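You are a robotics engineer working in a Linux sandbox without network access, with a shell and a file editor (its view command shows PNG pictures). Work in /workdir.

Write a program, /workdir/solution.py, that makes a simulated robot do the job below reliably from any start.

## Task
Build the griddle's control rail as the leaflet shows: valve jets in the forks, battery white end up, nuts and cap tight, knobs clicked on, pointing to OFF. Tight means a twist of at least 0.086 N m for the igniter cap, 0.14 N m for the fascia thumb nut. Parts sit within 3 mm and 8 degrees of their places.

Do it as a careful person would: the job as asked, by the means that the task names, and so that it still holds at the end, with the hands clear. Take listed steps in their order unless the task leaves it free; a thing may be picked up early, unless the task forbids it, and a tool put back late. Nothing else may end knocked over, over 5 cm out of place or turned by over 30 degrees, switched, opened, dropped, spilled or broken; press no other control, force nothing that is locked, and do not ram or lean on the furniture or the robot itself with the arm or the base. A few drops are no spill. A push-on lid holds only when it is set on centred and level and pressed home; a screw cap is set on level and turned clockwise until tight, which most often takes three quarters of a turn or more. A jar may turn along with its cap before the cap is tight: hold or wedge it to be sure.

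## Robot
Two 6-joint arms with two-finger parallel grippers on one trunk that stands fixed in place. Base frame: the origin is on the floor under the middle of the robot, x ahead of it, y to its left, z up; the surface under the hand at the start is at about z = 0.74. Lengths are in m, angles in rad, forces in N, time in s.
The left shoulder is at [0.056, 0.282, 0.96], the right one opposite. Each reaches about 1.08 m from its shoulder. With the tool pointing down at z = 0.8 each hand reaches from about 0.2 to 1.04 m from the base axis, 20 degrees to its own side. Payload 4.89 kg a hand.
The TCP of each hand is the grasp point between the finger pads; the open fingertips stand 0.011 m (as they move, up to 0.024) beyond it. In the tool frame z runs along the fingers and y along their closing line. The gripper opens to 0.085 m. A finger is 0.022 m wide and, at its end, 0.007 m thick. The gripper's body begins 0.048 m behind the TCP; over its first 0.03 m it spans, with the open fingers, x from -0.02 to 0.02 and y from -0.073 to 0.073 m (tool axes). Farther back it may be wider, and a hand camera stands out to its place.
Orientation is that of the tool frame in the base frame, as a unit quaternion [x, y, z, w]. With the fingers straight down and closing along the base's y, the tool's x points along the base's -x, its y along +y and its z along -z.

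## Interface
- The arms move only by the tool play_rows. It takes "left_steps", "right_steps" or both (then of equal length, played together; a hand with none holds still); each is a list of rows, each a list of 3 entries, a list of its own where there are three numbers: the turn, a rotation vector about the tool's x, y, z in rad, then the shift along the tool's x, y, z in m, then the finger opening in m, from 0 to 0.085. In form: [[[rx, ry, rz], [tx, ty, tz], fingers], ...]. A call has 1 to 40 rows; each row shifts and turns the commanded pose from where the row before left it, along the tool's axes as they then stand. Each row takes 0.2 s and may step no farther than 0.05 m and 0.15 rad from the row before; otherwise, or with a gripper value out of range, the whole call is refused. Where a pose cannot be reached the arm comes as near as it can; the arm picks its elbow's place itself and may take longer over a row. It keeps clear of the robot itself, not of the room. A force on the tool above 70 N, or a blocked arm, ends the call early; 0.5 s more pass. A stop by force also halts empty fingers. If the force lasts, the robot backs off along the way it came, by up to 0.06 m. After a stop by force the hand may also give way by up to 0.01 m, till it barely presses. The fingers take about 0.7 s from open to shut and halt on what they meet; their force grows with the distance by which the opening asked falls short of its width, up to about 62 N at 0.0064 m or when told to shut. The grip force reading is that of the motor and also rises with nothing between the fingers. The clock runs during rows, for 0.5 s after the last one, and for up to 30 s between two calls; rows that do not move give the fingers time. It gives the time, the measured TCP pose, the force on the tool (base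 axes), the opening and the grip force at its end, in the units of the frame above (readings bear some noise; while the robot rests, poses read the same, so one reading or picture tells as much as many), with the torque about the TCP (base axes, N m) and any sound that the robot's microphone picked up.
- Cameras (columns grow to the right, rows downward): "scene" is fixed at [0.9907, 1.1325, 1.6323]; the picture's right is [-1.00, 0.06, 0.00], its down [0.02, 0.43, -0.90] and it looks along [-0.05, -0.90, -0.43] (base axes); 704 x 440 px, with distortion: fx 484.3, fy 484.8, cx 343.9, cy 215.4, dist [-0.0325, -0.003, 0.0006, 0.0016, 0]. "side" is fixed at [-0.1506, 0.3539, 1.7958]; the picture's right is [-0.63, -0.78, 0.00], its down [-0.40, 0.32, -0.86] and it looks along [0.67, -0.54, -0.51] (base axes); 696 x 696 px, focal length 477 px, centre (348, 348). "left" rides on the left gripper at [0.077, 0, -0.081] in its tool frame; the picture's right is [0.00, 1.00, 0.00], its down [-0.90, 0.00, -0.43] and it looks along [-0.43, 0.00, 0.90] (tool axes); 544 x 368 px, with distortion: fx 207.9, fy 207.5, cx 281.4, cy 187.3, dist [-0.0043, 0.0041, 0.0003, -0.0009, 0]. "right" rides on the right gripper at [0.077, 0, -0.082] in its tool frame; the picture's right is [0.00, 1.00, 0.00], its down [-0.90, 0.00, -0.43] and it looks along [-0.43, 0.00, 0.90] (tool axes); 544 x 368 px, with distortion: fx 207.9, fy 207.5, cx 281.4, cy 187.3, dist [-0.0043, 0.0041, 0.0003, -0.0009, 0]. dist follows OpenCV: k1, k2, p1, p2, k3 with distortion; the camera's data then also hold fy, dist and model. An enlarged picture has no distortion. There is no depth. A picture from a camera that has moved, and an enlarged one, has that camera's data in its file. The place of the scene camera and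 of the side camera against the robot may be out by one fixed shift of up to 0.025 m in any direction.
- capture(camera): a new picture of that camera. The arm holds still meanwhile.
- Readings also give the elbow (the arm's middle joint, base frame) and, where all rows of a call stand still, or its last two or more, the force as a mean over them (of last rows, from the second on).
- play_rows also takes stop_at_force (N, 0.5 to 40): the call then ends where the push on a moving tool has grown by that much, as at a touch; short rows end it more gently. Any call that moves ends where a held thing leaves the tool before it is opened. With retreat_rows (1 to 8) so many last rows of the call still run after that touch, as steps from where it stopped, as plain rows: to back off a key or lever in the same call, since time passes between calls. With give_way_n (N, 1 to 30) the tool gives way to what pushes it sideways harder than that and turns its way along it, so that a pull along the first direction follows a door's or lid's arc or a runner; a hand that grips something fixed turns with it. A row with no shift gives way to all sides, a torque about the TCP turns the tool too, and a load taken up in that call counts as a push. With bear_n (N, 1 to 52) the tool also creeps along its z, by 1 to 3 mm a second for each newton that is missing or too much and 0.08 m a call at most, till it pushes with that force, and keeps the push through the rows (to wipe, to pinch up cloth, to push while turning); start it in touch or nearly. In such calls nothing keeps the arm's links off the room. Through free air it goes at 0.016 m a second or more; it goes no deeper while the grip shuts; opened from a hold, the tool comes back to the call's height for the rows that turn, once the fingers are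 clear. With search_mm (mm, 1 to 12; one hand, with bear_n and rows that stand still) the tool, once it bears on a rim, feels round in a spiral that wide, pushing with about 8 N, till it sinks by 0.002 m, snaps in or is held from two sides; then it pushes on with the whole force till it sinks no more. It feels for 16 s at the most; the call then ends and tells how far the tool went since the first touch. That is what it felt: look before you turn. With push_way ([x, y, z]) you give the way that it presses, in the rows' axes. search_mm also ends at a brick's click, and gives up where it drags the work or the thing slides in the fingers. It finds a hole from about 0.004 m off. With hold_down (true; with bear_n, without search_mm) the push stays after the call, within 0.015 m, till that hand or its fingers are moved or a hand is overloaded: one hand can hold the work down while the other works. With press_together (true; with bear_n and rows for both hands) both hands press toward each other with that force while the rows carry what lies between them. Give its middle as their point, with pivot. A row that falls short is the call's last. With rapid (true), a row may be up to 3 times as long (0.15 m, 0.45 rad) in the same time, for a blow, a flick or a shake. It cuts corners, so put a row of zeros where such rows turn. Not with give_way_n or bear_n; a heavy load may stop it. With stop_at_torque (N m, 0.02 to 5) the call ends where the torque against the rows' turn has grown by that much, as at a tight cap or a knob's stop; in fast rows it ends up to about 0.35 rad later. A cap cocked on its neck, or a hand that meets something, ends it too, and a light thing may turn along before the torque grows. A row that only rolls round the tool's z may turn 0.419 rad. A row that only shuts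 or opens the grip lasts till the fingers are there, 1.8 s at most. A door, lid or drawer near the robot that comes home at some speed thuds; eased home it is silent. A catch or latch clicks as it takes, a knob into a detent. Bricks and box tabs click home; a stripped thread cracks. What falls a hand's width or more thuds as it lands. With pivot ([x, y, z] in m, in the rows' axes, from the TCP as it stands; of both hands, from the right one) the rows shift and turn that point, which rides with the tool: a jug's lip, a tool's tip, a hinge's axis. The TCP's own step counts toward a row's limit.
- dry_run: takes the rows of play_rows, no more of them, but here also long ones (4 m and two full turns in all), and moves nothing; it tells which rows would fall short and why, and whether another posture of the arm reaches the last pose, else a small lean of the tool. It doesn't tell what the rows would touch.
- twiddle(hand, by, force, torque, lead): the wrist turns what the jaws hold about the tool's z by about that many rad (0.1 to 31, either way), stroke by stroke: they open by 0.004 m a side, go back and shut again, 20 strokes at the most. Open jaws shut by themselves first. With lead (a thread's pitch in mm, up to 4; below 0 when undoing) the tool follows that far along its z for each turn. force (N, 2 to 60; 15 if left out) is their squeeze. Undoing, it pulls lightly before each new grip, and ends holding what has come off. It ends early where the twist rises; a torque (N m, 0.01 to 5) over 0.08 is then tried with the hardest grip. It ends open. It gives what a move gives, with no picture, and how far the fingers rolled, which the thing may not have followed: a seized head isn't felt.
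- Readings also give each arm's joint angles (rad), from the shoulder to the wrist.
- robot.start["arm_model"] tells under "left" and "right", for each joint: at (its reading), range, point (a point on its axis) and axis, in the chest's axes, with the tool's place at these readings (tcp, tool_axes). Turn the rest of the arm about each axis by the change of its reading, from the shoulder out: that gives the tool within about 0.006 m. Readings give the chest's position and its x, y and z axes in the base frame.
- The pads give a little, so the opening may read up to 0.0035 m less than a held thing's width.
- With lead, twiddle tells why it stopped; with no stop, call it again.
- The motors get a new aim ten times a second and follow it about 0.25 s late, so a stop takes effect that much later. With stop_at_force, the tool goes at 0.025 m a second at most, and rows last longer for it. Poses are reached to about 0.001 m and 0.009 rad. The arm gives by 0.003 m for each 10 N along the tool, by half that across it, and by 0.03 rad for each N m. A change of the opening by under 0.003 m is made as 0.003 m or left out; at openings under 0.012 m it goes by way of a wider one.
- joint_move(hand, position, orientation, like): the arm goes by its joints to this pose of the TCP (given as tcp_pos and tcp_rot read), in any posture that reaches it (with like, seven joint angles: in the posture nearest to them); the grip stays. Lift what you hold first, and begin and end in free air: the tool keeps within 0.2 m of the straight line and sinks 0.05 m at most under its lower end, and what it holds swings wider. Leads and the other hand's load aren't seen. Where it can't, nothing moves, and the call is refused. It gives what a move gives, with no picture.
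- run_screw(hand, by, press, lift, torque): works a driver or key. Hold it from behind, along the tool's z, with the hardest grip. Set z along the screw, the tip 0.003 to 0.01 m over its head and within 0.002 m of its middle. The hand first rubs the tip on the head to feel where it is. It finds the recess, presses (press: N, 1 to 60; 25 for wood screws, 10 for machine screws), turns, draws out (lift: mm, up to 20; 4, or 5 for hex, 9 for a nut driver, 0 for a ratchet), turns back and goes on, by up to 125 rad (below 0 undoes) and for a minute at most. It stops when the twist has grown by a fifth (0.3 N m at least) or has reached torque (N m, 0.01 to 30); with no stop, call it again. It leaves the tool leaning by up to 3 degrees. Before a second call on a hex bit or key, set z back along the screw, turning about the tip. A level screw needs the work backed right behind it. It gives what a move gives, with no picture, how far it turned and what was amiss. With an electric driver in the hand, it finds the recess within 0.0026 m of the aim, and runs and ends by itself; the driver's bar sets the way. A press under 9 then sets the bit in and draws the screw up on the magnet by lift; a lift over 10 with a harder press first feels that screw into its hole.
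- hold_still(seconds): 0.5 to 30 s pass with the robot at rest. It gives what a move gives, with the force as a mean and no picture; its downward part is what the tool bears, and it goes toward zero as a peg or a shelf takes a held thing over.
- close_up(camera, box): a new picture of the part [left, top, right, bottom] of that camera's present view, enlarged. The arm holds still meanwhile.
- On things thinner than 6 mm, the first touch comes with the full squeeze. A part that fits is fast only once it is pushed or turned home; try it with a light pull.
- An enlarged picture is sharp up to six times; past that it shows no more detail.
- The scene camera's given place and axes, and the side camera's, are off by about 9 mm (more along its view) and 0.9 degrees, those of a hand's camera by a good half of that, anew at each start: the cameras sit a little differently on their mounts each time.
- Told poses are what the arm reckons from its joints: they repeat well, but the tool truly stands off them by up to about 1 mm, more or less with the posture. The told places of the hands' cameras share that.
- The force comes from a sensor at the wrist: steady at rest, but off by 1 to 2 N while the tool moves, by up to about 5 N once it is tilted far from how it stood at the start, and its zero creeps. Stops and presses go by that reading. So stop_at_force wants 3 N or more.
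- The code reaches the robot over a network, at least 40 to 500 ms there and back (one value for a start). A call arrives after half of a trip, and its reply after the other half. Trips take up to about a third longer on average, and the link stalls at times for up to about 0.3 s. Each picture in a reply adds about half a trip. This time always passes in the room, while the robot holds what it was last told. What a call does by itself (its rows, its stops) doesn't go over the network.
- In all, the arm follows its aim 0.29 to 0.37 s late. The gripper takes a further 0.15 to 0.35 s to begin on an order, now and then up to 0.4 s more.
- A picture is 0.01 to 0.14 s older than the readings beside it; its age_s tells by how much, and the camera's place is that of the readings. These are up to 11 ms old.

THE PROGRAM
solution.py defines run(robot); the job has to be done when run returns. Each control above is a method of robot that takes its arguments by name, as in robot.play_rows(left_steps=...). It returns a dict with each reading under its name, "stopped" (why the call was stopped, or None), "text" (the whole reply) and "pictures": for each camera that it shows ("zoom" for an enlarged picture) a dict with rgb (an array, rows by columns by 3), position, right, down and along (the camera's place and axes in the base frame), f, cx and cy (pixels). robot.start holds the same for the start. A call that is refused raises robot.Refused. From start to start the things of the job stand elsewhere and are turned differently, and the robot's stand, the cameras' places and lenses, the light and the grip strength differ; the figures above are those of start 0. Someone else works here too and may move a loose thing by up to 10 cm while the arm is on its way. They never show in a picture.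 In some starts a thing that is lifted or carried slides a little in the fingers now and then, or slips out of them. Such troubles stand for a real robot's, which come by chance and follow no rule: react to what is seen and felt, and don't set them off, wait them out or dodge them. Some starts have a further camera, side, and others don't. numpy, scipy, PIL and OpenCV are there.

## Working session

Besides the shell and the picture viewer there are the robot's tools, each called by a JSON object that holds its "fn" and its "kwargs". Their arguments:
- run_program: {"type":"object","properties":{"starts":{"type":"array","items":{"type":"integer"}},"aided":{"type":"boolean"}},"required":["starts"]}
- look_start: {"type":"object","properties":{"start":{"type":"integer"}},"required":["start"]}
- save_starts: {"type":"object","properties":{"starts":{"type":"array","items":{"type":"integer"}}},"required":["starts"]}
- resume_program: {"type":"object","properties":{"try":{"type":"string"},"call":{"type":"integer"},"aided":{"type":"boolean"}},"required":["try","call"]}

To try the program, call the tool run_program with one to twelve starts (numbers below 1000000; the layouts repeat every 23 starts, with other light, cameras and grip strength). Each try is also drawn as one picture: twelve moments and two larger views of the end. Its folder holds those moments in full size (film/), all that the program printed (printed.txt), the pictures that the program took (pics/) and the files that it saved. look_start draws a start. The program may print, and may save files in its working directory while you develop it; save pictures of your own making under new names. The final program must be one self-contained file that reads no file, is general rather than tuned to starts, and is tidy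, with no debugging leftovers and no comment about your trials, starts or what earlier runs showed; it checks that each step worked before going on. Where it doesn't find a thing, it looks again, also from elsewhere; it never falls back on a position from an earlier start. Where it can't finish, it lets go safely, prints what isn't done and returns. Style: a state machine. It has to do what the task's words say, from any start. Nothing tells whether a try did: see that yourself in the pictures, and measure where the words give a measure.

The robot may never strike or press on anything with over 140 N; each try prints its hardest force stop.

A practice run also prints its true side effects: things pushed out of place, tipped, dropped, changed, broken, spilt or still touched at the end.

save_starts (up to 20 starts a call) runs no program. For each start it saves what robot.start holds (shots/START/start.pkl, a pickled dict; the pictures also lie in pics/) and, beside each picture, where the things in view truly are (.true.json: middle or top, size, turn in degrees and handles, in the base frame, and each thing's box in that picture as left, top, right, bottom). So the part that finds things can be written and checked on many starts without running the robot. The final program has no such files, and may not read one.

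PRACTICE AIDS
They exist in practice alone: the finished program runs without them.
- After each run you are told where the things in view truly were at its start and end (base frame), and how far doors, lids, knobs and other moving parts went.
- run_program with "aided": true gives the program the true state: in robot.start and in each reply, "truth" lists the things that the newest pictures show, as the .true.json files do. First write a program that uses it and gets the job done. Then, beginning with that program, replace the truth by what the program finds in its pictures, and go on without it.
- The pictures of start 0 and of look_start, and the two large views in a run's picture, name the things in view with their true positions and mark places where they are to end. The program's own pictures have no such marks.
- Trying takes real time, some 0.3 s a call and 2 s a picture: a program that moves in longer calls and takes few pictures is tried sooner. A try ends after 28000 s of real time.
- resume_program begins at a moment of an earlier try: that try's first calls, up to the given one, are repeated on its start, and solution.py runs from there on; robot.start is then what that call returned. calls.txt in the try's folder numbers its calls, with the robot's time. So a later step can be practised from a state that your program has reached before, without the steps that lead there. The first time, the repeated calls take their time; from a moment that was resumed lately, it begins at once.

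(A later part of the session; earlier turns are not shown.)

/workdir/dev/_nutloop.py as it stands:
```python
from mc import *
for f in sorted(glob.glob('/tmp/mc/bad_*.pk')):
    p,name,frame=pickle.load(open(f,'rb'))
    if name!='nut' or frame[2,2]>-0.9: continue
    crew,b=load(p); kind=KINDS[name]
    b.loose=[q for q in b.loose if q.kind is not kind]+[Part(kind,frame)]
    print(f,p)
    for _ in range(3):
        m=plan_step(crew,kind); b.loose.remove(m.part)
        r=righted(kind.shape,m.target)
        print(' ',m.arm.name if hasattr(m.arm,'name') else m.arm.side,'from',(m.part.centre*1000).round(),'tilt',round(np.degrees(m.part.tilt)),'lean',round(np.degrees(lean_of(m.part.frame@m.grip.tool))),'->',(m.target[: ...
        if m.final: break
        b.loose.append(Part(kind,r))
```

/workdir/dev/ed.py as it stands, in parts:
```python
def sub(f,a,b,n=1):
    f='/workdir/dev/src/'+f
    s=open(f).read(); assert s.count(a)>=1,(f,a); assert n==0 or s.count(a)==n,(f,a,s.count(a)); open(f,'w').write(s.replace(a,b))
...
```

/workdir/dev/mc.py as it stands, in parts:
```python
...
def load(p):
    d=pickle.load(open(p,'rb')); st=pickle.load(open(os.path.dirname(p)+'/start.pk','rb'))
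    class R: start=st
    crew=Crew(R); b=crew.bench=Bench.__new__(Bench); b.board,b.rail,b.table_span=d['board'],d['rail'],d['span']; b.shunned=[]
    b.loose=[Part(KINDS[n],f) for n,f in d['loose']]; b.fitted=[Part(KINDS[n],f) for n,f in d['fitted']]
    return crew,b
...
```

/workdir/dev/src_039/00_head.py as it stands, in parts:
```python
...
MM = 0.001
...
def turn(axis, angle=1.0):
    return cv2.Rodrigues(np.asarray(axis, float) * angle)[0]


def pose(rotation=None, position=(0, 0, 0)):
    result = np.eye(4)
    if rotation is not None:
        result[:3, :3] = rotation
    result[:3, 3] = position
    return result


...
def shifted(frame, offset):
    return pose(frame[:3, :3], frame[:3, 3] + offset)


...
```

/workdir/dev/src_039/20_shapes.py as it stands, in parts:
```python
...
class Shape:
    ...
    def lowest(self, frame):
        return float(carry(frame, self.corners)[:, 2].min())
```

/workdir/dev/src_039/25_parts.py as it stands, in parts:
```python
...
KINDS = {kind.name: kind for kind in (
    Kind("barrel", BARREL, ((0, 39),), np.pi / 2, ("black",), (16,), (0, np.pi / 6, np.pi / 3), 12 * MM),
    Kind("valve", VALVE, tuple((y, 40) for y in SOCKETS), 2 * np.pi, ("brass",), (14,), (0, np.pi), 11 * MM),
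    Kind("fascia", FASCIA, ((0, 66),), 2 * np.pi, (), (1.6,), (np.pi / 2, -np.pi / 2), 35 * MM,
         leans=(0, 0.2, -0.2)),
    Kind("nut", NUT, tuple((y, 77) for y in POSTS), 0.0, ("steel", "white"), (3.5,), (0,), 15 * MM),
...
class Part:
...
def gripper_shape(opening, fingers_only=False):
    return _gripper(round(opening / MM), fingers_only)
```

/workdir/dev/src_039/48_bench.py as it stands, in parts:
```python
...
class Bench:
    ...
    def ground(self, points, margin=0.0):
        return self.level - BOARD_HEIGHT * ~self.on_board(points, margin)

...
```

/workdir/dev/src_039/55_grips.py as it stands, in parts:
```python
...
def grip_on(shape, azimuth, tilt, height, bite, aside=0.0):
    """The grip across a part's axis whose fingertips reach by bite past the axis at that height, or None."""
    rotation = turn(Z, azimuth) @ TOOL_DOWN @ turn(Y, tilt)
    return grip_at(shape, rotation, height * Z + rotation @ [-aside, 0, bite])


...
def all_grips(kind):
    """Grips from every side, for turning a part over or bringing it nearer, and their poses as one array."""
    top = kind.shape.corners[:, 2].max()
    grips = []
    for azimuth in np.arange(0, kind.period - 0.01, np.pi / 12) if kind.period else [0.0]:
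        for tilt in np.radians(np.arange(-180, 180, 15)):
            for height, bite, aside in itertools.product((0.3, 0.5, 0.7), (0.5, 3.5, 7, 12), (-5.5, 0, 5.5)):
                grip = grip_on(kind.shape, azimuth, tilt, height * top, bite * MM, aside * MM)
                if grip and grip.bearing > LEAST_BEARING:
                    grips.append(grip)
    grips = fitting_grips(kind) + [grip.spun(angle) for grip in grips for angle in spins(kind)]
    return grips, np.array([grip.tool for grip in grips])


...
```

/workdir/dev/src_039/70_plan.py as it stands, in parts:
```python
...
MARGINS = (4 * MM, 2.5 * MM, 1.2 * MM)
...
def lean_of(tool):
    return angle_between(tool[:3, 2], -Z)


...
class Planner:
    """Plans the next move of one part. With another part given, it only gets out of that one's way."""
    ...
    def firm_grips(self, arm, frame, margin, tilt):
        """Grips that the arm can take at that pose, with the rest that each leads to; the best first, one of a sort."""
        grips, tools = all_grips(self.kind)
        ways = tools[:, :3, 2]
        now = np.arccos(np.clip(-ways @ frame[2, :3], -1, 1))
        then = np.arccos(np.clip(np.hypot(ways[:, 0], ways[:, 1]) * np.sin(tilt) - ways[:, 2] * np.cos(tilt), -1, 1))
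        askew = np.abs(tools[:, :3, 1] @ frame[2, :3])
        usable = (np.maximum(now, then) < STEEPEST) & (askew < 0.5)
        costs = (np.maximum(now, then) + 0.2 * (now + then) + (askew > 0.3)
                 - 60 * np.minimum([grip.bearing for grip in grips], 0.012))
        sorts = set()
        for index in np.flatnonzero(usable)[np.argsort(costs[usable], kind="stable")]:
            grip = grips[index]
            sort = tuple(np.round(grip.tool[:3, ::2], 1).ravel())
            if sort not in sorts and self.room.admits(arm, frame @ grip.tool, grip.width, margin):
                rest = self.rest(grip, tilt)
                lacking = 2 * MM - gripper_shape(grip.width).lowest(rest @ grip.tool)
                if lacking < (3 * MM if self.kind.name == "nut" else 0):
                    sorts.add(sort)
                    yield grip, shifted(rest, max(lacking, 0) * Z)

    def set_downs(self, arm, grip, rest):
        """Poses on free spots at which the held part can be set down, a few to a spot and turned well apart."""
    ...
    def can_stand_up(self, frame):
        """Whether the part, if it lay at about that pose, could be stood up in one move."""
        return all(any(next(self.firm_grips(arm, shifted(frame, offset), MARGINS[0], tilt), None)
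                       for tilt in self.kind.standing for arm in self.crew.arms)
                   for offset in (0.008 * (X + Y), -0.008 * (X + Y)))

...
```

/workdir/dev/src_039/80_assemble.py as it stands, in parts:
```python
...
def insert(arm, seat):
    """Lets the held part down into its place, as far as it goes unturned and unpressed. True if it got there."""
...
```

```bash
cd /workdir/dev; grep -H "MOVE nut" ../runs/0[23]*/log.txt | awk '{for(i=1;i<=NF;i++) if($i=="tilt") t=$(i+1); if (t>100) print}' | head -20; echo; grep -H "MOVE nut" ../runs/0[23]*/log.txt | awk '{for(i=1;i<=NF;i++) if($i=="tilt") t=$(i+1); print int(t/10+0.5)*10}' | sort -n | uniq -c; echo; grep -H "SETBACK" ../runs/03[3-9]*/log.txt | sed 's/.*SETBACK//' | sort | uniq -c | sort -rn; cat src/60_arm.py
```

```text
../runs/020_start5/log.txt:[513] MOVE nut [ 763.3 -104.6  765.1] yaw -156.6 tilt 108.9 s 0.46 ('right', False, 0.004) [ 0.7394 -0.0906  0.7627]
../runs/026_start45/log.txt:[511] MOVE nut [ 810.7 -151.9  765.5] yaw 150.4 tilt 114.2 s 0.46 ('right', False, 0.0025) [ 0.7892 -0.0811  0.7635]
../runs/026_start45/log.txt:[606] MOVE nut [810.2 -62.8 766.5] yaw 176.8 tilt 116.2 s 0.44 ('right', False, 0.004) [ 0.7902 -0.0023  0.7635]
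../runs/037_start117/log.txt:[492] MOVE nut [660.3  22.3 759.5] yaw 100.6 tilt 180.0 s 0.58 ('left', False, 0.004) [0.6838 0.0431 0.7663]
../runs/037_start117/log.txt:[586] MOVE nut [702.9 -78.7 770.3] yaw -170.7 tilt 109.6 s 0.50 ('left', False, 0.004) [0.6863 0.1047 0.7678]
../runs/037_start117/log.txt:[676] MOVE nut [705.  -80.6 762.7] yaw -173.2 tilt 104.9 s 0.49 ('left', False, 0.0025) [0.6867 0.1047 0.7669]
../runs/037_start117/log.txt:[966] MOVE nut [678.8  45.  763.1] yaw 38.4 tilt 164.4 s 0.47 ('left', False, 0.004) [0.6964 0.0653 0.7663]

    246 0
     10 20
      5 50
      1 80
     57 90
      1 100
      3 110
      1 120
      1 160
      1 180

     15  the valve slipped from the fingers
      9  the knob slipped from the fingers
      7  the fingers met something on the way to the nut
      5  the nut slipped from the fingers
      5  the fascia slipped from the fingers
      4  the fingers did not close well on the nut
      4  no loose nut is known
      3  the valve is not where it was
      3  the nut is not where it was
      3  the fingers did not close well on the knob
      2  the rail was not seen clearly
      2  the fingers met something on the way to the valve
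      2  the fingers did not close well on the valve
      2  the fascia is not where it was
      2  the fascia is not seen in its place
      2  the fascia does not go into its place
      2  the cap slipped from the fingers
      1  there is no way to take a nut
      1  the valve is not seen in its place
      1  the valve does not go into its place
      1  the spot for setting a part down is not free
      1  the right arm fell short of its aim
      1  the left arm fell short of its aim
      1  the knob is not where it was
      1  the fingers did not close well on the barrel
      1  the cap is not where it was
      1  the battery slipped from the fingers
      1  the battery is not where it was
      1  the barrel is not where it was


# --------------------------------------------------------------------------
# Arms
# --------------------------------------------------------------------------

EMPTY_WIDTH = 3 * MM


class Arm:
    """One arm with its gripper and camera. It keeps track of the pose last commanded."""

    ROW_SHIFT, ROW_TURN, ROW_ROLL, MOST_ROWS = 0.048, 0.145, 0.4, 40

    def __init__(self, robot, hand):
        self.robot, self.hand = robot, hand
        self.kinematics = Kinematics(robot.start, hand)
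        self.reply = robot.start
        self.aim, self.doubt = self.tool, 1.0
        self.opening = min(self.reply[hand + "_opening"], WIDE_OPEN)
        self.camera = Camera(robot.start["pictures"][hand], self.tool)
        self.side = 1 if hand == "left" else -1
        self.held = None  # a part, with its pose in the tool's frame
        self.off_centre = 0.0  # how far along the tool's y the camera shows the middle between the fingers
        self.heard = ""  # the sounds since the fingers last took hold

    @property
    def tool(self):
        return pose(Rotation.from_quat(self.reply[self.hand + "_tcp_rot"]).as_matrix(),
                    self.reply[self.hand + "_tcp_pos"])

    @property
    def width(self):
        return self.reply[self.hand + "_opening"]

    @property
    def force(self):
        return np.array(self.reply[self.hand + "_ft_force"])

    @property
    def moment(self):
        return np.array(self.reply[self.hand + "_moment"])

    def bodies(self, tool):
        held = [(self.held.kind.shape, tool @ self.held.frame)] if self.held else []
        return [(gripper_shape(self.width if self.held else self.opening), tool)] + held

    def rows(self, path):
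        """The rows that lead through poses, which are then taken as commanded."""
        rows = []
        for target in path:
            shift = self.aim[:3, :3].T @ (target[:3, 3] - self.aim[:3, 3])
            spin = turn_between(self.aim, target)
            rows.append([spin.round(7).tolist(), shift.round(7).tolist(), float(self.opening)])
            self.aim = target
        return {self.hand + "_steps": rows}

    def resync(self, reply):
        """After a call that moved the commanded pose by itself, goes on from the measured one."""
        self.reply = reply
        self.aim, self.doubt = self.tool, 25.0

    def take_note(self, reply):
        self.reply = reply
        self.heard += reply["text"].partition("heard:")[2].partition("\n")[0]
        if self.held and (self.width < EMPTY_WIDTH or "left the tool" in (reply["stopped"] or "")):
            raise Setback(f"the {self.held.kind.name} slipped from the fingers")

    def play(self, path, loaded=False, **options):
        """Runs through poses, one to a row. Returns why it was stopped, or None."""
        for first in range(0, len(path), self.MOST_ROWS):
            self.take_note(self.robot.play_rows(**self.rows(path[first:first + self.MOST_ROWS]), **options))
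            if self.reply["stopped"] or "bear_n" in options:
                self.resync(self.reply)
                return self.reply["stopped"]
        if not loaded:
            gain = 1.0 if gap(self.aim, self.tool) > 3 * MM else self.doubt / (self.doubt + 1)
            self.aim = blend(self.aim, self.tool, gain)
            self.doubt = self.doubt * (1 - gain) + 0.02 if gain < 1 else 1.0
        return None

    def _rows_needed(self, start, end, step):
        spin = turn_between(start, end)
        only_roll = gap(start, end) < 1e-9 and np.hypot(spin[0], spin[1]) < 1e-9
        return max(gap(start, end) / step, np.linalg.norm(spin) / (self.ROW_ROLL if only_roll else self.ROW_TURN))

    def line(self, start, end, step=ROW_SHIFT):
        count = max(1, int(np.ceil(self._rows_needed(start, end, step))))
        return [blend(start, end, (i + 1) / count) for i in range(count)]

    def _resample(self, corners):
        """Evenly spaced rows along a dense chain of poses."""
        costs = np.cumsum([0] + [max(gap(a, b) / self.ROW_SHIFT, np.linalg.norm(turn_between(a, b)) / self.ROW_TURN)
                                 for a, b in zip(corners, corners[1:])])
        marks = np.linspace(0, costs[-1], max(1, int(np.ceil(costs[-1]))) + 1)[1:]
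        places = np.interp(marks, costs + 1e-9 * np.arange(len(costs)), np.arange(len(costs)))
        return [blend(corners[min(int(p), len(corners) - 2)], corners[min(int(p), len(corners) - 2) + 1],
                      p - min(int(p), len(corners) - 2)) for p in places[:-1]] + [corners[-1]]

    def sweep(self, start, end):
        """Rows from one pose to another that stay within reach and within the wrist's range."""
        kinematics = self.kinematics
        rolls = kinematics.roll(start), kinematics.roll(end)
        lean = Rotation.from_matrix(swing(start[:3, 2], end[:3, 2])).as_rotvec()
        count = int(max(gap(start, end) / 0.03, abs(rolls[1] - rolls[0]) / 0.15, np.linalg.norm(lean) / 0.15)) + 1
        between = [kinematics.rolled(start[:3, 3] + s * (end[:3, 3] - start[:3, 3]), turn(lean, s) @ start[:3, 2],
                                     rolls[0] + s * (rolls[1] - rolls[0])) for s in np.arange(1, count) / count]
        return self._resample([start] + between + [end])

    def raised(self, tool, level):
        if tool[2, 3] >= level:
            return tool
        position, _ = self.kinematics.drawn_in(np.array([tool[0, 3], tool[1, 3], level]), tool[:3, 2])
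        return pose(tool[:3, :3], position)

    def follow(self, path):
        """Runs through poses in free air."""
        target = path[-1]
        for _ in range(2):
            if self.play(path + [target]):
                raise Setback(f"the {self.hand} arm was stopped on its way: {self.reply['stopped']}")
            if gap(self.tool, target) < 3 * MM:
                return
            path = self.line(self.aim, target)
        raise Setback(f"the {self.hand} arm fell short of its aim")

    def go(self, target, step=ROW_SHIFT):
        self.follow(self.line(self.aim, target, step))

    def go_over(self, target, level):
        """Up to a level, across, and down to the target."""
        corners = [self.aim, self.raised(self.aim, level), self.raised(target, level), target]
        self.follow([row for start, end in zip(corners, corners[1:]) if start is not end
                     for row in self.sweep(start, end)])

    def touch(self, target, force, step=0.003):
        """Moves straight toward the target until it feels the force. True if it did."""
        return self.play(self.line(self.aim, target, step), stop_at_force=force) is not None

    def bear(self, force, rows=3, **options):
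        """Pushes straight down with a steady force."""
        return self.play([self.aim] * rows, bear_n=force, push_way=(-self.aim[2, :3]).round(5).tolist(), **options)

    def set_fingers(self, opening):
        self.opening = float(np.clip(opening, 0, WIDE_OPEN))
        self.play([self.aim], loaded=True)

    def twiddle(self, **options):
        """Turns what is between the fingers, stroke by stroke. Returns why it was stopped, or None."""
        self.take_note(self.robot.twiddle(hand=self.hand, **options))
        self.resync(self.reply)
        self.opening = min(self.width, WIDE_OPEN)
        return self.reply["stopped"]

    def look(self, *clouds, box=None):
        """An enlarged picture that holds clouds of points, or of a box in the camera's view."""
        if box is None:
            box = self.camera.box_round(self.tool, np.vstack(clouds))
        picture = self.robot.close_up(camera=self.hand, box=box)["pictures"]["zoom"]
        return View(picture, self.camera, self.width)
```

```bash
cd /workdir/dev; cat > _slips.py <<'E'
import glob,re
for f in sorted(glob.glob('/workdir/runs/0[23]*/log.txt')):
    L=open(f).read().split('\n')
    for i,l in enumerate(L):
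        m=re.search(r'SETBACK the (\w+) slipped',l)
        if not m or m.group(1) in('valve','fascia','barrel'): continue
        prev=[x for x in L[:i] if ' MOVE ' in x][-1]; st=[x for x in L[:i] if 'STATE' in x][-1]
        nxt=next((x for x in L[i:] if ' MOVE ' in x or ' DONE ' in x),'')
        have=[]
        for x in L[i:]:
            if ' MOVE ' in x: break
            if 'HAVE '+m.group(1) in x: have.append(x.split('HAVE')[1][:60])
        print(f[14:-8],st.split()[-1],prev.split('MOVE')[1][:140]); print('     ',have)
E
python3 _slips.py
```

```text
020_start5 fasten  nut [695.2 -53.6 761.7] yaw 120.0 tilt 0.0 s 0.00 ('right', True, 0.004) [ 0.7947 -0.1619  0.829 ]
      [' nut [ 763.3 -104.6  765.1] yaw -156.6 tilt 108.9 s 0.46']
020_start9 line_up  knob [ 730.7 -164.6  765.6] yaw -30.0 tilt 0.0 s 0.00 ('left', True, 0.004) [0.8449 0.0276 0.8338]
      [' knob [ 728.7 -153.7  765.7] yaw -40.6 tilt 0.0 s 0.83']
022_start11 line_up  knob [ 676.7 -492.6  761.4] yaw 18.5 tilt 39.6 s 0.73 ('right', True, 0.004) [ 0.7932 -0.2086  0.8334]
      [' knob [ 843.3 -316.4  765.8] yaw 40.8 tilt 112.2 s 0.73', ' knob [ 843.3 -316.6  766.5] yaw 40.6 tilt 112.1 s 0.71']
022_start11 pick  knob [ 807.1 -320.1  765.9] yaw -165.9 tilt 111.2 s 0.70 ('right', False, 0.004) [ 0.8067 -0.3016  0.7701]
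      [' knob [ 814.  -323.5  766.5] yaw -167.4 tilt 110.9 s 0.69']
024_start50 pick  nut [ 623.5 -232.7  747.2] yaw 1.7 tilt 0.0 s 0.81 ('right', True, 0.0025) [0.7947 0.0804 0.8297]
      [' nut [ 689.6 -299.8  759.3] yaw -8.2 tilt 0.0 s 0.72', ' nut [ 622.8 -232.2  747.1] yaw 1.6 tilt 0.0 s 0.75']
024_start50 line_up  knob [ 731.4 -556.7  753.7] yaw -3.2 tilt 0.0 s 0.79 ('right', True, 0.004) [ 0.7935 -0.0344  0.8337]
      [' knob [ 878.3 -449.2  765.9] yaw -128.3 tilt 0.0 s 0.76', ' knob [ 923.7 -379.5  766.1] yaw -95.3 tilt 0.0 s 0.76', ' knob [ 684.4 -461.7  764. ] yaw 54.6 tilt 178.4 s 0.84']
024_start50 set_down  knob [ 684.4 -461.7  764. ] yaw 54.6 tilt 178.4 s 0.84 ('right', False, 0.004) [ 0.7059 -0.4453  0.7722]
      [' knob [ 712.  -503.9  765.9] yaw 118.4 tilt 0.0 s 0.78']
026_start36 pick  nut [ 740.7 -198.8  759.6] yaw 6.3 tilt 0.0 s 0.66 ('right', True, 0.004) [ 0.8461 -0.2095  0.83  ]
      [' nut [ 740.  -196.8  759.5] yaw -8.4 tilt 0.0 s 0.67']
028_start54 fasten  nut [ 711.7 -345.7  759.5] yaw 40.7 tilt 0.0 s 0.74 ('right', True, 0.004) [0.7949 0.028  0.8301]
      [' nut [ 607.7 -235.7  747.8] yaw -89.2 tilt 0.0 s 0.69']
028_start73 line_up  knob [ 924.3 -380.9  765. ] yaw -95.3 tilt 0.0 s 0.74 ('right', True, 0.004) [ 0.7957 -0.1968  0.833 ]
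      [' knob [ 878.8 -450.7  765.1] yaw -128.8 tilt 0.0 s 0.73', ' knob [ 923.9 -382.6  765.3] yaw -94.9 tilt 0.0 s 0.74']
029_start54 line_up  nut [ 711.7 -345.7  759.5] yaw 40.7 tilt 0.0 s 0.00 ('right', True, 0.004) [0.7946 0.0279 0.8301]
      [' nut [ 607.7 -235.7  747.8] yaw -89.2 tilt 0.0 s 0.00', ' nut [ 707.1 -363.1  763.2] yaw -102.1 tilt 92.0 s 0.78']
029_start54 insert  nut [ 607.7 -235.7  747.8] yaw -89.2 tilt 0.0 s 0.00 ('right', True, 0.004) [0.7946 0.0282 0.8301]
      [' nut [ 707.1 -363.1  763.2] yaw -102.1 tilt 92.0 s 0.78']
029_start54 recover  nut [ 720.2 -366.1  762.8] yaw -119.5 tilt 0.0 s 0.00 ('right', True, 0.004) [ 0.7949 -0.3621  0.8301]
      []
029_start54 insert  battery [870.  -97.8 778.3] yaw 97.5 tilt 0.0 s 0.00 ('right', True, 0.004) [ 0.8104 -0.1807  0.8051]
      []
029_start54 insert  cap [ 708.1 -253.5  766.9] yaw 179.9 tilt 0.0 s 0.00 ('right', True, 0.004) [ 0.8106 -0.1807  0.8351]
      []
029_start54 insert  knob [ 765.6 -431.4  766.4] yaw -83.7 tilt 0.0 s 0.00 ('right', True, 0.004) [ 0.8567 -0.2059  0.8341]
      [' knob [ 934.1 -449.5  766.8] yaw 34.4 tilt 0.0 s 0.00', ' knob [ 837.9 -581.2  766.1] yaw 133.3 tilt 0.0 s 0.00', ' knob [ 704.  -582.8  766.4] yaw 101.3 tilt 0.0 s 0.00']
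029_start54 line_up  knob [ 840.9 -580.9  766.3] yaw 134.8 tilt 0.0 s 0.80 ('right', True, 0.004) [ 0.6446 -0.279   0.8341]
      [' knob [ 704.  -582.8  766.4] yaw 101.3 tilt 0.0 s 0.00', ' knob [ 804.7 -501.5  766.2] yaw 164.3 tilt 0.0 s 0.78']
029_start54 line_up  knob [ 803.9 -502.2  766.2] yaw 163.9 tilt 0.0 s 0.82 ('right', True, 0.004) [ 0.644  -0.2769  0.8341]
      [' knob [ 704.  -582.8  766.4] yaw 101.3 tilt 0.0 s 0.00', ' knob [ 771.4 -447.1  766.1] yaw -175.7 tilt 0.0 s 0.81']
032_start54 insert  knob [ 837.9 -581.2  766.1] yaw 133.3 tilt 0.0 s 0.00 ('right', True, 0.004) [ 0.7942 -0.2472  0.8341]
      [' knob [ 704.  -582.8  766.4] yaw 101.3 tilt 0.0 s 0.00']
033_start104 line_up  knob [ 816.9 -366.9  765.1] yaw 114.4 tilt 0.0 s 0.78 ('right', True, 0.004) [ 0.7953 -0.044   0.8338]
      [' knob [ 700.4 -405.9  753.8] yaw -32.3 tilt 0.0 s 0.78', ' knob [ 869.7 -252.5  765.4] yaw 161.2 tilt 0.0 s 0.76', ' knob [ 801.1 -245.5  765.3] yaw -156.0 tilt 0.0 s 0.77']
033_start104 line_up  knob [ 700.4 -405.9  753.8] yaw -32.3 tilt 0.0 s 0.78 ('right', True, 0.004) [ 0.7952 -0.0441  0.8338]
      [' knob [ 869.7 -252.5  765.4] yaw 161.2 tilt 0.0 s 0.76', ' knob [ 801.1 -245.5  765.3] yaw -156.0 tilt 0.0 s 0.77', ' knob [ 718.6 -309.9  765.2] yaw -26.4 tilt 0.0 s 0.73']
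033_start114 set_down  knob [ 880.4 -445.   760.6] yaw -162.4 tilt 32.9 s 0.82 ('right', False, 0.004) [ 0.7452 -0.1384  0.7523]
      [' knob [ 855.1 -614.4  753.4] yaw 133.0 tilt 0.0 s 0.83']
033_start114 set_down  knob [ 855.1 -614.4  753.4] yaw 133.0 tilt 0.0 s 0.83 ('right', False, 0.004) [ 0.7694 -0.1142  0.7523]
      [' knob [ 853.3 -654.6  754.5] yaw -125.5 tilt 111.2 s 0.82']
035_start99 line_up  nut [ 677.2 -289.7  759.3] yaw 20.7 tilt 0.0 s 0.00 ('right', True, 0.004) [0.7953 0.0801 0.8299]
      [' nut [ 635.  -110.9  748.3] yaw -1.8 tilt 22.4 s 0.00', ' nut [ 799.9 -223.8  836.7] yaw 103.1 tilt 0.0 s 0.71']
035_start99 line_up  battery [876.3 -73.7 777.8] yaw 119.8 tilt 0.0 s 0.00 ('right', True, 0.004) [ 0.7961 -0.115   0.8049]
      [' battery [ 795.3 -154.8  855.4] yaw 76.8 tilt 0.0 s 0.86']
035_start99 line_up  cap [607.4 -59.6 754.8] yaw 108.3 tilt 0.0 s 0.00 ('right', True, 0.004) [ 0.7965 -0.115   0.8349]
      [' cap [799.1 -74.8 844.3] yaw 112.4 tilt 0.0 s 0.85']
035_start99 line_up  knob [ 744.  -376.2  765.9] yaw 22.8 tilt 0.0 s 0.00 ('right', True, 0.004) [0.7968 0.0302 0.8339]
      [' knob [ 633.3 -406.7  761. ] yaw 61.5 tilt 28.0 s 0.00', ' knob [ 900.3 -454.8  765.6] yaw 90.2 tilt 0.0 s 0.00', ' knob [ 812.6 -557.9  753.9] yaw -147.6 tilt 0.0 s 0.00', ' knob [ 790.5 -159.8  843.7] yaw -2.8 tilt 0.0 s 0.79']
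037_start117 line_up  nut [665.3  -9.9 759.8] yaw 57.7 tilt 0.0 s 0.73 ('left', True, 0.004) [0.7964 0.0814 0.83  ]
      [' nut [660.3  22.3 759.5] yaw 100.6 tilt 180.0 s 0.58']
037_start121 pick  knob [ 935.4 -407.6  764.9] yaw -139.6 tilt 0.0 s 0.79 ('right', True, 0.004) [ 0.7941 -0.0376  0.833 ]
      [' knob [ 722.1 -388.5  765.3] yaw 88.5 tilt 0.0 s 0.76', ' knob [ 834.1 -392.4  765.2] yaw -177.6 tilt 0.0 s 0.77', ' knob [ 936.6 -408.2  764.9] yaw -139.9 tilt 0.0 s 0.78']
037_start130 line_up  knob [ 758.9 -353.4  764.6] yaw -165.2 tilt 0.0 s 0.77 ('right', True, 0.004) [ 0.8449 -0.2089  0.8327]
      [' knob [ 951.  -436.7  764.8] yaw -65.8 tilt 0.0 s 0.75', ' knob [ 908.  -349.7  764.8] yaw -60.7 tilt 0.0 s 0.75', ' knob [ 758.9 -353.5  764.5] yaw -165.7 tilt 0.0 s 0.75']
037_start130 set_down  knob [ 758.9 -353.5  764.5] yaw -165.7 tilt 0.0 s 0.75 ('right', False, 0.004) [ 0.7323 -0.152   0.7517]
      [' knob [ 769.9 -114.5  764.6] yaw -1.4 tilt 0.0 s 0.00', ' knob [ 757.  -330.6  765. ] yaw -148.8 tilt 0.0 s 0.75']
038_start137 set_down  cap [637.9 -20.8 754.7] yaw 16.4 tilt 180.0 s 0.83 ('right', False, 0.004) [ 0.7332 -0.0276  0.7675]
      [' cap [726.9  22.8 767.4] yaw -71.8 tilt 90.0 s 0.83']
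038_start150 set_down  nut [633.7  68.7 748.7] yaw 9.2 tilt 22.7 s 0.93 ('left', False, 0.004) [0.6818 0.0078 0.7523]
      [' nut [679.1   9.5 759. ] yaw 83.6 tilt 0.0 s 0.83']
039_start164 set_down  nut [633.8  -1.4 745.8] yaw 101.3 tilt 1.7 s 0.87 ('right', False, 0.004) [ 0.6831 -0.0543  0.7526]
      [' nut [635.8 -11.9 749.7] yaw 0.8 tilt 51.1 s 0.81']
039_start165 line_up  knob [ 730.9 -556.2  752.9] yaw -3.2 tilt 0.0 s 0.78 ('right', True, 0.004) [ 0.794 -0.194  0.833]
      [' knob [ 922.9 -378.9  765.2] yaw -95.7 tilt 0.0 s 0.78', ' knob [ 737.7 -499.4  765.2] yaw -3.9 tilt 0.0 s 0.79']
039_start175 set_down  nut [636.7  23.2 751.3] yaw 0.3 tilt 90.0 s 0.81 ('left', False, 0.004) [ 0.7014 -0.0754  0.7632]
      [' nut [676.9   9.2 763.4] yaw -103.4 tilt 90.0 s 0.81']
```

```bash
cd /workdir/dev; cat > _nutloop3.py <<'E'
from mc import *
kind=KINDS['nut']; shape=kind.shape
frame=pose(turn(Y,np.pi)); frame=shifted(frame,-shape.lowest(frame)*Z)
top=shape.corners[:,2].max()
P=Planner.__new__(Planner); P.kind=kind
for tilt in np.radians(np.arange(-180,180,15)):
  for height,bite,aside in itertools.product((0.3,0.5,0.7),(-3,-1.5,0.5,2,3.5,7,12),(-9,-5.5,0,5.5,9)):
    g=grip_on(shape,0,tilt,height*top,bite*MM,aside*MM)
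    if not g or g.bearing<4e-3: continue
    t=frame@g.tool; ln=np.degrees(lean_of(t))
    if not 20<ln<62: continue
    shut=gripper_shape(g.width); gr=shut.lowest(t)*1000
    rest=P.rest(g,np.pi/2); lo=shut.lowest(rest@g.tool)*1000
    if gr>1.2 and lo>-8: print(f'tilt {np.degrees(tilt):.0f} h {height} bite {bite} aside {aside} lean {ln:.0f} bearing {g.bearing*1000:.1f} ground {gr:.1f} lowest {lo:.1f} cam {t[2,0]:.2f}')
E
python3 _nutloop3.py 0 0; sed -n 1,400p ../runs/037_start117/log.txt | grep -n "MOVE\|SETBACK\|SAVED" | tail -32
```

```text
tilt -135 h 0.5 bite 2 aside -5.5 lean 45 bearing 6.7 ground 1.4 lowest -2.4 cam 0.71
tilt -135 h 0.7 bite 0.5 aside -9 lean 45 bearing 6.1 ground 2.3 lowest -3.8 cam 0.71
tilt -135 h 0.7 bite 2 aside -9 lean 45 bearing 6.5 ground 1.2 lowest -4.9 cam 0.71
tilt -120 h 0.5 bite 3.5 aside -9 lean 60 bearing 4.9 ground 3.3 lowest -2.4 cam 0.87
tilt -120 h 0.5 bite 7 aside -9 lean 60 bearing 6.0 ground 1.5 lowest -5.4 cam 0.87
tilt -120 h 0.7 bite 0.5 aside -9 lean 60 bearing 4.1 ground 2.1 lowest 0.2 cam 0.87
tilt -120 h 0.7 bite 2 aside -9 lean 60 bearing 6.7 ground 1.3 lowest -1.1 cam 0.87
tilt 135 h 0.5 bite 2 aside 5.5 lean 45 bearing 5.0 ground 1.4 lowest -2.4 cam -0.71
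tilt 135 h 0.5 bite 3.5 aside 9 lean 45 bearing 5.8 ground 2.9 lowest -6.0 cam -0.71
tilt 135 h 0.7 bite 0.5 aside 9 lean 45 bearing 5.7 ground 2.3 lowest -3.8 cam -0.71
tilt 135 h 0.7 bite 2 aside 9 lean 45 bearing 6.5 ground 1.2 lowest -4.9 cam -0.71
tilt 150 h 0.5 bite 2 aside 5.5 lean 30 bearing 6.0 ground 2.3 lowest -4.6 cam -0.50
tilt 150 h 0.7 bite 0.5 aside 9 lean 30 bearing 5.3 ground 2.6 lowest -6.9 cam -0.50
tilt 150 h 0.7 bite 2 aside 9 lean 30 bearing 6.7 ground 1.3 lowest -7.7 cam -0.50
134:[95] MOVE barrel [713.  -24.9 779.7] yaw 55.3 tilt 0.0 s 0.87 ('right', True, 0.004) [ 0.7957 -0.1144  0.792 ]
172:[114] SAVED state1.pk
174:[114] MOVE valve [693.5 104.1 783.3] yaw 35.4 tilt 0.0 s 0.88 ('right', True, 0.004) [ 0.7959 -0.2594  0.793 ]
211:[132] SAVED state2.pk
213:[132] MOVE valve [894.  220.5 783.5] yaw 119.4 tilt 0.0 s 0.86 ('left', True, 0.004) [ 0.7958 -0.0342  0.793 ]
252:[152] SAVED state3.pk
254:[152] MOVE valve [774.  275.5 783.3] yaw 110.9 tilt 0.0 s 0.85 ('left', True, 0.004) [0.7953 0.0307 0.793 ]
292:[171] SAVED state4.pk
294:[171] MOVE valve [711.4 277.6 783.4] yaw -85.7 tilt 0.0 s 0.82 ('left', False, 0.004) [ 0.7154 -0.1611  0.753 ]
316:[185] MOVE valve [ 728.3 -168.7  783.7] yaw -29.9 tilt 0.0 s 0.00 ('right', True, 0.004) [ 0.7954 -0.1942  0.793 ]
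354:[204] SAVED state5.pk
356:[204] MOVE fascia [ 926.1 -114.2  758.4] yaw 0.0 tilt 0.0 s 0.89 ('right', True, 0.004) [ 0.796  -0.1138  0.819 ]
```

```bash
cd /workdir/dev; cat build.sh; ls exp; cat exp/deck.py; cat exp/none.py; cat _c.py; grep -n "MOVE\|SETBACK\|SAVED" ../runs/037_start117/log.txt | tail -n +22 | head -20; sed -n 484,496p ../runs/037_start117/calls.txt | cut -c1-150
```

```text
#!/bin/bash
# build.sh [extra.py ...] : concatenates the sources into solution.py. With extras: dev build (devlog + extras); without: lines marked #dev are stripped
cd /workdir
if [ $# -gt 0 ]; then cat dev/src/*.py dev/exp/devlog.py "$@" > solution.py; else cat dev/src/*.py | grep -v '#dev$' > solution.py; fi
python3 -m py_compile solution.py && wc -l solution.py
chaos1.py
chaos2.py
collect.py
deck.py
deck_cfg.txt
devlog.py
e1.py
e2.py
e3.py
e4.py
e5.py
e6.py
knobturn.py
none.py
undo.py
def resumed(robot, path):
    robot = Logged(robot)
    crew, s = load_state(robot, path)
    job = Job.__new__(Job); real = Crew
    globals()['Crew'] = lambda r: crew
    job.__init__(robot); globals()['Crew'] = real
    return job
DROPS = {}; _turn=[0]
_present = present
def present(crew, move):
    name = move.part.kind.name
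    _turn[0]+=1
    if DROPS.get(name) and _turn[0]%2:
        x, y, h, tilt = DROPS[name].pop(0)
        arm, bench = move.arm, crew.bench
        tool = move.target @ inverse(arm.held.frame)
        tool = tool @ pose(turn(Y, tilt))
        frame = tool @ arm.held.frame
        goal = carry(bench.rail, (x, y, 0))
        c = carry(frame, arm.held.kind.shape.centre)
        tool = shifted(tool, np.r_[goal[:2] - c[:2], bench.deck[1] + h - arm.held.kind.shape.lowest(frame)])
        crew.travel(arm, shifted(tool, 0.05 * Z))
        arm.go(tool, step=0.01)
        trace('INJECT drop', name)
        arm.set_fingers(arm.width + 0.008)
        arm.go(shifted(arm.aim, 0.06 * Z))
        arm.set_fingers(0)
    return _present(crew, move)
def run(robot):
    exec(open('/workdir/dev/exp/deck_cfg.txt').read(), globals())
    job = resumed(robot, STATE)
    job.look_round_ = job.look_round
    look = job.look_round
    first = [True]
    def look_round():
        if first[0]:
            first[0] = False
            return job.choose
        return look()
    job.look_round = look_round
    tick = job.tick_off
    def tick_off():
        r = tick()
        return r if any(DROPS.values()) or len(job.crew.bench.fitted) < UNTIL else None
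    job.tick_off = tick_off
    job.run()

from lib import *
import glob,os,sys,types
old={}
for f in sorted(glob.glob('/workdir/dev/src_038/*.py')): exec(compile(open(f).read(),f,'exec'),old)
old['trace']=lambda *a:None
def plans(ns,run):
    d=pickle.load(open(f'/workdir/runs/{run}/state1.pk','rb')); st=pickle.load(open(f'/workdir/runs/{run}/start.pk','rb'))
    class R: start=st
    crew=ns['Crew'](R); b=crew.bench=ns['Bench'].__new__(ns['Bench']); b.board,b.rail,b.table_span=d['board'],d['rail'],d['span']; b.shunned=[]
    K=ns['KINDS']; b.loose=[ns['Part'](K[n],f) for n,f in d['loose']]; b.fitted=[ns['Part'](K[n],f) for n,f in d['fitted']]
    out=[]; t=time.time()
    for _ in range(30):
        kinds=[k for k in K.values() if b.open_seats(k)]
        if not kinds: break
        try: m=ns['plan_step'](crew,kinds[0])
        except Exception as e: out.append('FAIL '+str(e)); break
        if isinstance(m,ns['Haul']): m.part.frame=m.target; out.append('haul'); continue
        b.loose.remove(m.part)
        if m.final: b.fitted.append(ns['Part'](m.part.kind,m.target)); out.append(m.part.kind.name[0]+('' if m.margin>0.003 else f'({m.margin*1000:.1f})'))
        else: b.loose.append(ns['Part'](m.part.kind,ns['righted'](m.part.kind.shape,m.target))); out.append(f"[{m.part.kind.name} {m.margin*1000:.1f} {np.degrees(ns['lean_of'](m.part.frame@m.grip.tool)):.0f}° {m.target[0,3]:.3f},{m.target[1,3]:.3f}]")
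    return ' '.join(out)+f' {time.time()-t:.0f}s'
seen=set()
for p in sorted(glob.glob('/workdir/runs/0[23]*/state1.pk'),reverse=True):
    run=p.split('/')[-2]; n=int(run.split('start')[1])%23
    if n in seen or not os.path.exists(f'/workdir/runs/{run}/start.pk'): continue
    seen.add(n); print(n,run); print('  old',plans(old,run)); print('  new',plans(globals(),run),flush=True)
941:[588] SETBACK the nut is not where it was
1066:[676] MOVE nut [705.  -80.6 762.7] yaw -173.2 tilt 104.9 s 0.49 ('left', False, 0.0025) [0.6867 0.1047 0.7669]
1071:[678] SETBACK the nut is not where it was
1241:[802] SETBACK there is no way to take a nut
1349:[877] SETBACK no loose nut is known
1475:[966] MOVE nut [678.8  45.  763.1] yaw 38.4 tilt 164.4 s 0.47 ('left', False, 0.004) [0.6964 0.0653 0.7663]
1480:[968] SETBACK the nut is not where it was
1639:[1084] SETBACK no loose nut is known
484 1188.6 s play_rows
485 1192.7 s play_rows
486 1193.0 s close_up
487 1196.2 s play_rows
488 1196.5 s close_up
489 1200.4 s play_rows
490 1200.8 s close_up
491 1203.9 s play_rows
492 1204.2 s close_up
493 1213.7 s play_rows
494 1214.0 s close_up
495 1215.5 s play_rows
496 1219.2 s play_rows
```

```bash
cd /workdir/dev; python3 - <<'E'
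import sys; sys.path.insert(0,'/workdir/dev')
from ed import *
sub('55_grips.py','''    top = kind.shape.corners[:, 2].max()
    grips = []
''','''    top = kind.shape.corners[:, 2].max()
    bites = (0.5, 3.5, 7, 12) if top > 15 * MM else (0.5, 2, 3.5, 7)
    grips = []
''')
sub('55_grips.py','itertools.product((0.3, 0.5, 0.7), (0.5, 3.5, 7, 12), (-5.5, 0, 5.5))','itertools.product((0.3, 0.5, 0.7), bites, (-5.5, 0, 5.5))')
sub('70_plan.py','''        sorts = set()
''','''        sorts, most_fall = set(), (7 * MM if tilt else 3 * MM) if self.kind.name == "nut" else 0
''')
sub('70_plan.py','if lacking < (3 * MM if self.kind.name == "nut" else 0):','if lacking < most_fall:')
E
python3 _nutloop.py 0 0; grep -n "MOVE\|SETBACK\|SAVED" ../runs/037_start117/log.txt | sed -n 12,22p; cat exp/devlog.py
```

```text
Still running in the background as job /tmp/bash_jobs.1000/e06f128d8259 (pid 15545).
```

```bash
cat /tmp/bash_jobs.1000/e06f128d8259/stdout /tmp/bash_jobs.1000/e06f128d8259/stderr; ps aux | grep python | head
```

```text
agent    15569  0.0  0.0   4320  2648 ?        S    04:01   0:00 grep python
```

```bash
kill -- -$(cat /tmp/bash_jobs.1000/e06f128d8259/pid); cd /workdir/dev; cat lib.py; cat > _nutloop2.py <<'E'
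from mc import *
f='/tmp/mc/bad_0_1798515989.pk'
p,name,frame=pickle.load(open(f,'rb'))
crew,b=load(p); kind=KINDS[name]
frame=pose(turn(Y,np.pi),[0.681,0.034,0]); frame=shifted(frame,(b.ground(frame[None,:3,3])[0]-kind.shape.lowest(frame))*Z)
part=Part(kind,frame)
b.loose=[q for q in b.loose if q.kind is not kind]+[part]
P=Planner(crew,part)
for arm in crew.arms:
  for m in MARGINS[:1]:
    t=time.time()
    G=list(itertools.islice(P.firm_grips(arm,frame,m,np.pi/2),4))
    print(arm.side,m,[ (round(np.degrees(lean_of(frame@g.tool))),round(g.bearing*1000,1)) for g,r in G],time.time()-t,flush=True)
    for g,r in G[:2]:
        t=time.time()
        T=list(itertools.islice(P.set_downs(arm,g,r),4)); print('  set downs',len(T),time.time()-t,flush=True)
        for x in T:
            t=time.time(); print('   ',x[:3,3].round(3),P.can_stand_up(x),time.time()-t,flush=True)
E
OMP_NUM_THREADS=1 timeout 400 python3 _nutloop2.py 0 0
```

```text
"""dev helpers: loads the sources into this namespace"""
import glob as _g, pickle, time, sys
for _f in sorted(_g.glob('/workdir/dev/src/*.py')):
    exec(compile(open(_f).read(), _f, 'exec'))
np.set_printoptions(precision=4, suppress=True, linewidth=160)
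def load(n):
    d=pickle.load(open(f'/workdir/data/{n}.pkl','rb')); s=d['start']
    cams={h:Camera(s['pictures'][h],pose(Rotation.from_quat(s[h+'_tcp_rot']).as_matrix(),s[h+'_tcp_pos'])) for h in HANDS}
    for v in d['views']: v['view']=View(v['picture'],cams[v['hand']],v['opening'])
    d['cams']=cams
    return d
def tile(ims,cols,out='/tmp/m.png',scale=1.0,labels=None):
    ims=[cv2.resize(np.ascontiguousarray(i),None,fx=scale,fy=scale,interpolation=cv2.INTER_AREA if scale<1 else cv2.INTER_CUBIC) for i in ims]
    H=max(i.shape[0] for i in ims);W=max(i.shape[1] for i in ims)
    o=np.zeros(((len(ims)+cols-1)//cols*H,cols*W,3),np.uint8)
    for k,i in enumerate(ims):
        if labels: cv2.putText(i,str(labels[k]),(3,14),0,0.45,(255,255,0),1)
        o[k//cols*H:k//cols*H+i.shape[0],k%cols*W:k%cols*W+i.shape[1]]=i
    cv2.imwrite(out,o[:,:,::-1])
def overlay(view,items,zoom=1,others=()):
    im=cv2.resize(view.rgb,None,fx=zoom,fy=zoom,interpolation=cv2.INTER_CUBIC) if zoom!=1 else view.rgb.copy()
    for shape,frame in items:
        e=Edges.of(shape,frame,view,others).seek(0.7*MM)
        for p,s in zip((e.pixels+0.5)*zoom-0.5,e.support()):
            cv2.circle(im,tuple(np.round(p*16).astype(int)),16,(0,255,0) if s>0.5 else (255,0,255),-1,cv2.LINE_AA,4)
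    return im
def load_cal(n):
    d=load(n); q,cal=pickle.load(open('/workdir/data/cal.pk','rb'))
    for h in HANDS: d['cams'][h].correction=cal[n,h]
    return d
def hulls(view,shape,frame,im=None):
    im=view.rgb.copy() if im is None else im
    for s in shape.solids:
        p,z=view.project(carry(frame,s.corners))
        if z.min()>0.005: cv2.polylines(im,[cv2.convexHull(np.round(p).astype(np.int32))],True,(0,255,0),1)
    return im
def load2(n):
    d=load(n); cal=pickle.load(open('/workdir/data/cal2.pk','rb'))
    for h in HANDS: _,d['cams'][h].correction,d['cams'][h].gains=cal[n,h]
    d['rail']=pose(None,[*cal[n,'right'][0][:2,3],0.752]); return d
def tw(a,b): return np.r_[np.degrees(turn_between(a,b)),1000*(b[:3,3]-a[:3,3])].round(2)
def trace(*a): pass
def describe(p): return p and f"{p.kind.name} {np.round(carry(p.frame,(p.kind.shape.corners.min(0)+p.kind.shape.corners.max(0))/2)*1000,1)} yaw {np.degrees(np.arctan2(p.frame[1,0],p.frame[0,0])):.1f} tilt {np.degrees(p.tilt):.1f} s {p.score:.2f}"
import json as _json
def snap(*a): pass
def run_views(run,state):
    """views of a run's zoom pictures (in order), with the calibration of a saved state"""
    s=pickle.load(open(state,'rb')); cams=[]
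    for c in s['cams']:
        cam=Camera.__new__(Camera); cam.mount,cam.correction,cam.gains,cam.focal,cam.middle,cam.size=c; cams.append(cam)
    return s,cams,sorted(_g.glob(f'/workdir/runs/{run}/pics/*_zoom.png'))
def view_of(path,cam,opening):
    j=_json.load(open(path[:-4]+'.json')); j['rgb']=cv2.imread(path)[...,::-1]; return View(j,cam,opening)
def run_pics(run,state='state1.pk'):
    """{call number: (path, camera)} of a run's zoom pictures, and the state"""
    s,cams,paths=run_views(run,f'/workdir/runs/{run}/{state}')
    log=[l for l in open(f'/workdir/runs/{run}/log.txt')]; out={}; k=0; w={'l':.085,'r':.085}
    import re
    for l in log:
        m=re.match(r'\[(\d+)\]    [.>] \S+ ([lr]) .* w ([\d.]+)',l)
        if m: w[m[2]]=float(m[3])
        m=re.match(r'\[(\d+)\]    \* close_up (\w+)',l)
        if m: out[int(m[1])]=(paths[k],cams[m[2]=='right'],w[m[2][0]]); k+=1
    return (lambda n: view_of(*out[n])),s
def keep(*a,**k): pass
def kept(path):
    d=pickle.load(open(path,'rb')); cam=Camera.__new__(Camera); cam.mount,cam.correction,cam.gains,cam.focal,cam.middle,cam.size=d['cam']; T=d['told']
    d['view']=View(dict(rgb=cv2.imdecode(d['png'],1),right=T[:3,0],down=T[:3,1],along=T[:3,2],position=T[:3,3],f=d['focal'],cx=d['middle'][0]+.5,cy=d['middle'][1]+.5),cam,d['opening']); return d
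import re as _re, os as _os
class Replay:
    """the zoom pictures of a run as views, by call number"""
    def __init__(s,run):
        s.dir=f'/workdir/runs/{run}'; n=int(run.split('start')[1])
        st=pickle.load(open(s.dir+'/start.pk' if _os.path.exists(s.dir+'/start.pk') else f'/workdir/shots/{n}/start.pkl','rb'))
        class R: start=st
        s.crew=Crew(R); s.cams={a.hand:a.camera for a in s.crew.arms}
        paths=sorted(_g.glob(s.dir+'/pics/*_zoom.png'),key=lambda p:int(_os.path.basename(p).split('_')[0])); s.shots={}; k=0; w={'l':.085,'r':.085}
        s.log=open(s.dir+'/log.txt').read().splitlines()
        for l in s.log:
            m=_re.match(r'\[(\d+)\]    [.>] \S+ ([lr]) .* w ([\d.]+)',l)
            if m: w[m[2]]=float(m[3])
            m=_re.match(r'\[(\d+)\]    \* close_up (\w+)',l)
            if m and k<len(paths): s.shots[int(m[1])]=(paths[k],s.cams[m[2]],w[m[2][0]]); k+=1
    def __call__(s,a,b=None): return view_of(*s.shots[a]) if b is None else [s(n) for n in s.shots if a<=n<=b]
    def state(s,name):
        d=pickle.load(open(f'{s.dir}/{name}.pk','rb'))
        for a,c in zip(s.crew.arms,d['cams']): a.camera.correction,a.camera.gains=c[1],c[2]
        b=s.crew.bench=Bench.__new__(Bench); b.board,b.rail,b.table_span=d['board'],d['rail'],d['span']
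        b.shunned=[]; b.loose=[Part(KINDS[n],f) for n,f in d['loose']]; b.fitted=[Part(KINDS[n],f) for n,f in d['fitted']]
        return b
def truth_of(*a): pass
NAMES={'gas valve':'valve','igniter barrel':'barrel','control fascia':'fascia','fascia thumb nut':'nut','igniter battery':'battery','igniter cap':'cap','burner knob':'knob'}
def first_survey(run):
    """calibrated first survey of a run: replay, bench, views, truth (cached)"""
    r=Replay(run); path=r.dir+'/cal.pk'; calls=list(r.shots); sv=[r(n) for n in calls[:5]]
    if not _os.path.exists(path):
        board=find_board(sv,TABLE_LEVEL)
        for c in r.cams.values(): balance(c,sv,board)
        board,rail=calibrate(board,board,sv,(16,12,9,6,4,3)); out=[]
        g=[r(n) for n in calls[5:19]]
        for h in ('right','left'): out.append(measure_camera(board,rail,[v for v in g if v.camera is r.cams[h]],[v for v in sv if v.camera is r.cams[h]]))
        rail=flattened(blend(out[0][1],out[1][1],0.5),(out[0][1][2,3]+out[1][1][2,3])/2)
        b=Bench(flattened(blend(out[0][0],out[1][0],0.5),rail[2,3]),rail,sv)
        pickle.dump(dict(board=b.board,rail=b.rail,span=b.table_span,loose=[],fitted=[],cams=[(0,r.cams[h].correction,r.cams[h].gains) for h in HANDS]),open(path,'wb'))
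    b=r.state('cal')
    T=eval(next(l for l in r.log if ' truth [' in l).split(' truth ')[1])
    return r,b,sv,[(NAMES[t[0]],np.array(t[1]),t[3]) for t in T if t[0] in NAMES]
1 0.004 [(45, np.float64(6.7)), (45, np.float64(6.7)), (45, np.float64(6.7)), (45, np.float64(6.7))] 0.5168218612670898
  set downs 4 0.21454787254333496
    [0.687 0.038 0.768] False 1.5602548122406006
    [0.7   0.063 0.768] False 1.8333256244659424
    [0.675 0.063 0.768] False 2.2079689502716064
    [0.7   0.013 0.768] False 1.8997738361358643
  set downs 4 0.06100296974182129
    [0.687 0.038 0.768] False 1.4936270713806152
    [0.7   0.063 0.768] False 1.747969627380371
    [0.675 0.063 0.768] False 2.119642496109009
    [0.7   0.013 0.768] False 1.874453067779541
-1 0.004 [(45, np.float64(6.7)), (45, np.float64(6.7)), (45, np.float64(6.7)), (45, np.float64(6.7))] 0.283189058303833
  set downs 4 0.07239627838134766
    [0.686 0.034 0.768] False 1.2218124866485596
    [0.699 0.059 0.768] False 1.0839595794677734
    [0.675 0.055 0.768] False 1.6174988746643066
    [0.699 0.009 0.768] False 0.8730063438415527
  set downs 4 0.07396602630615234
    [0.686 0.034 0.768] False 1.148237705230713
    [0.699 0.059 0.768] False 1.0175814628601074
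    [0.675 0.055 0.768] False 1.530730962753296
    [0.699 0.009 0.768] False 0.8729376792907715
```

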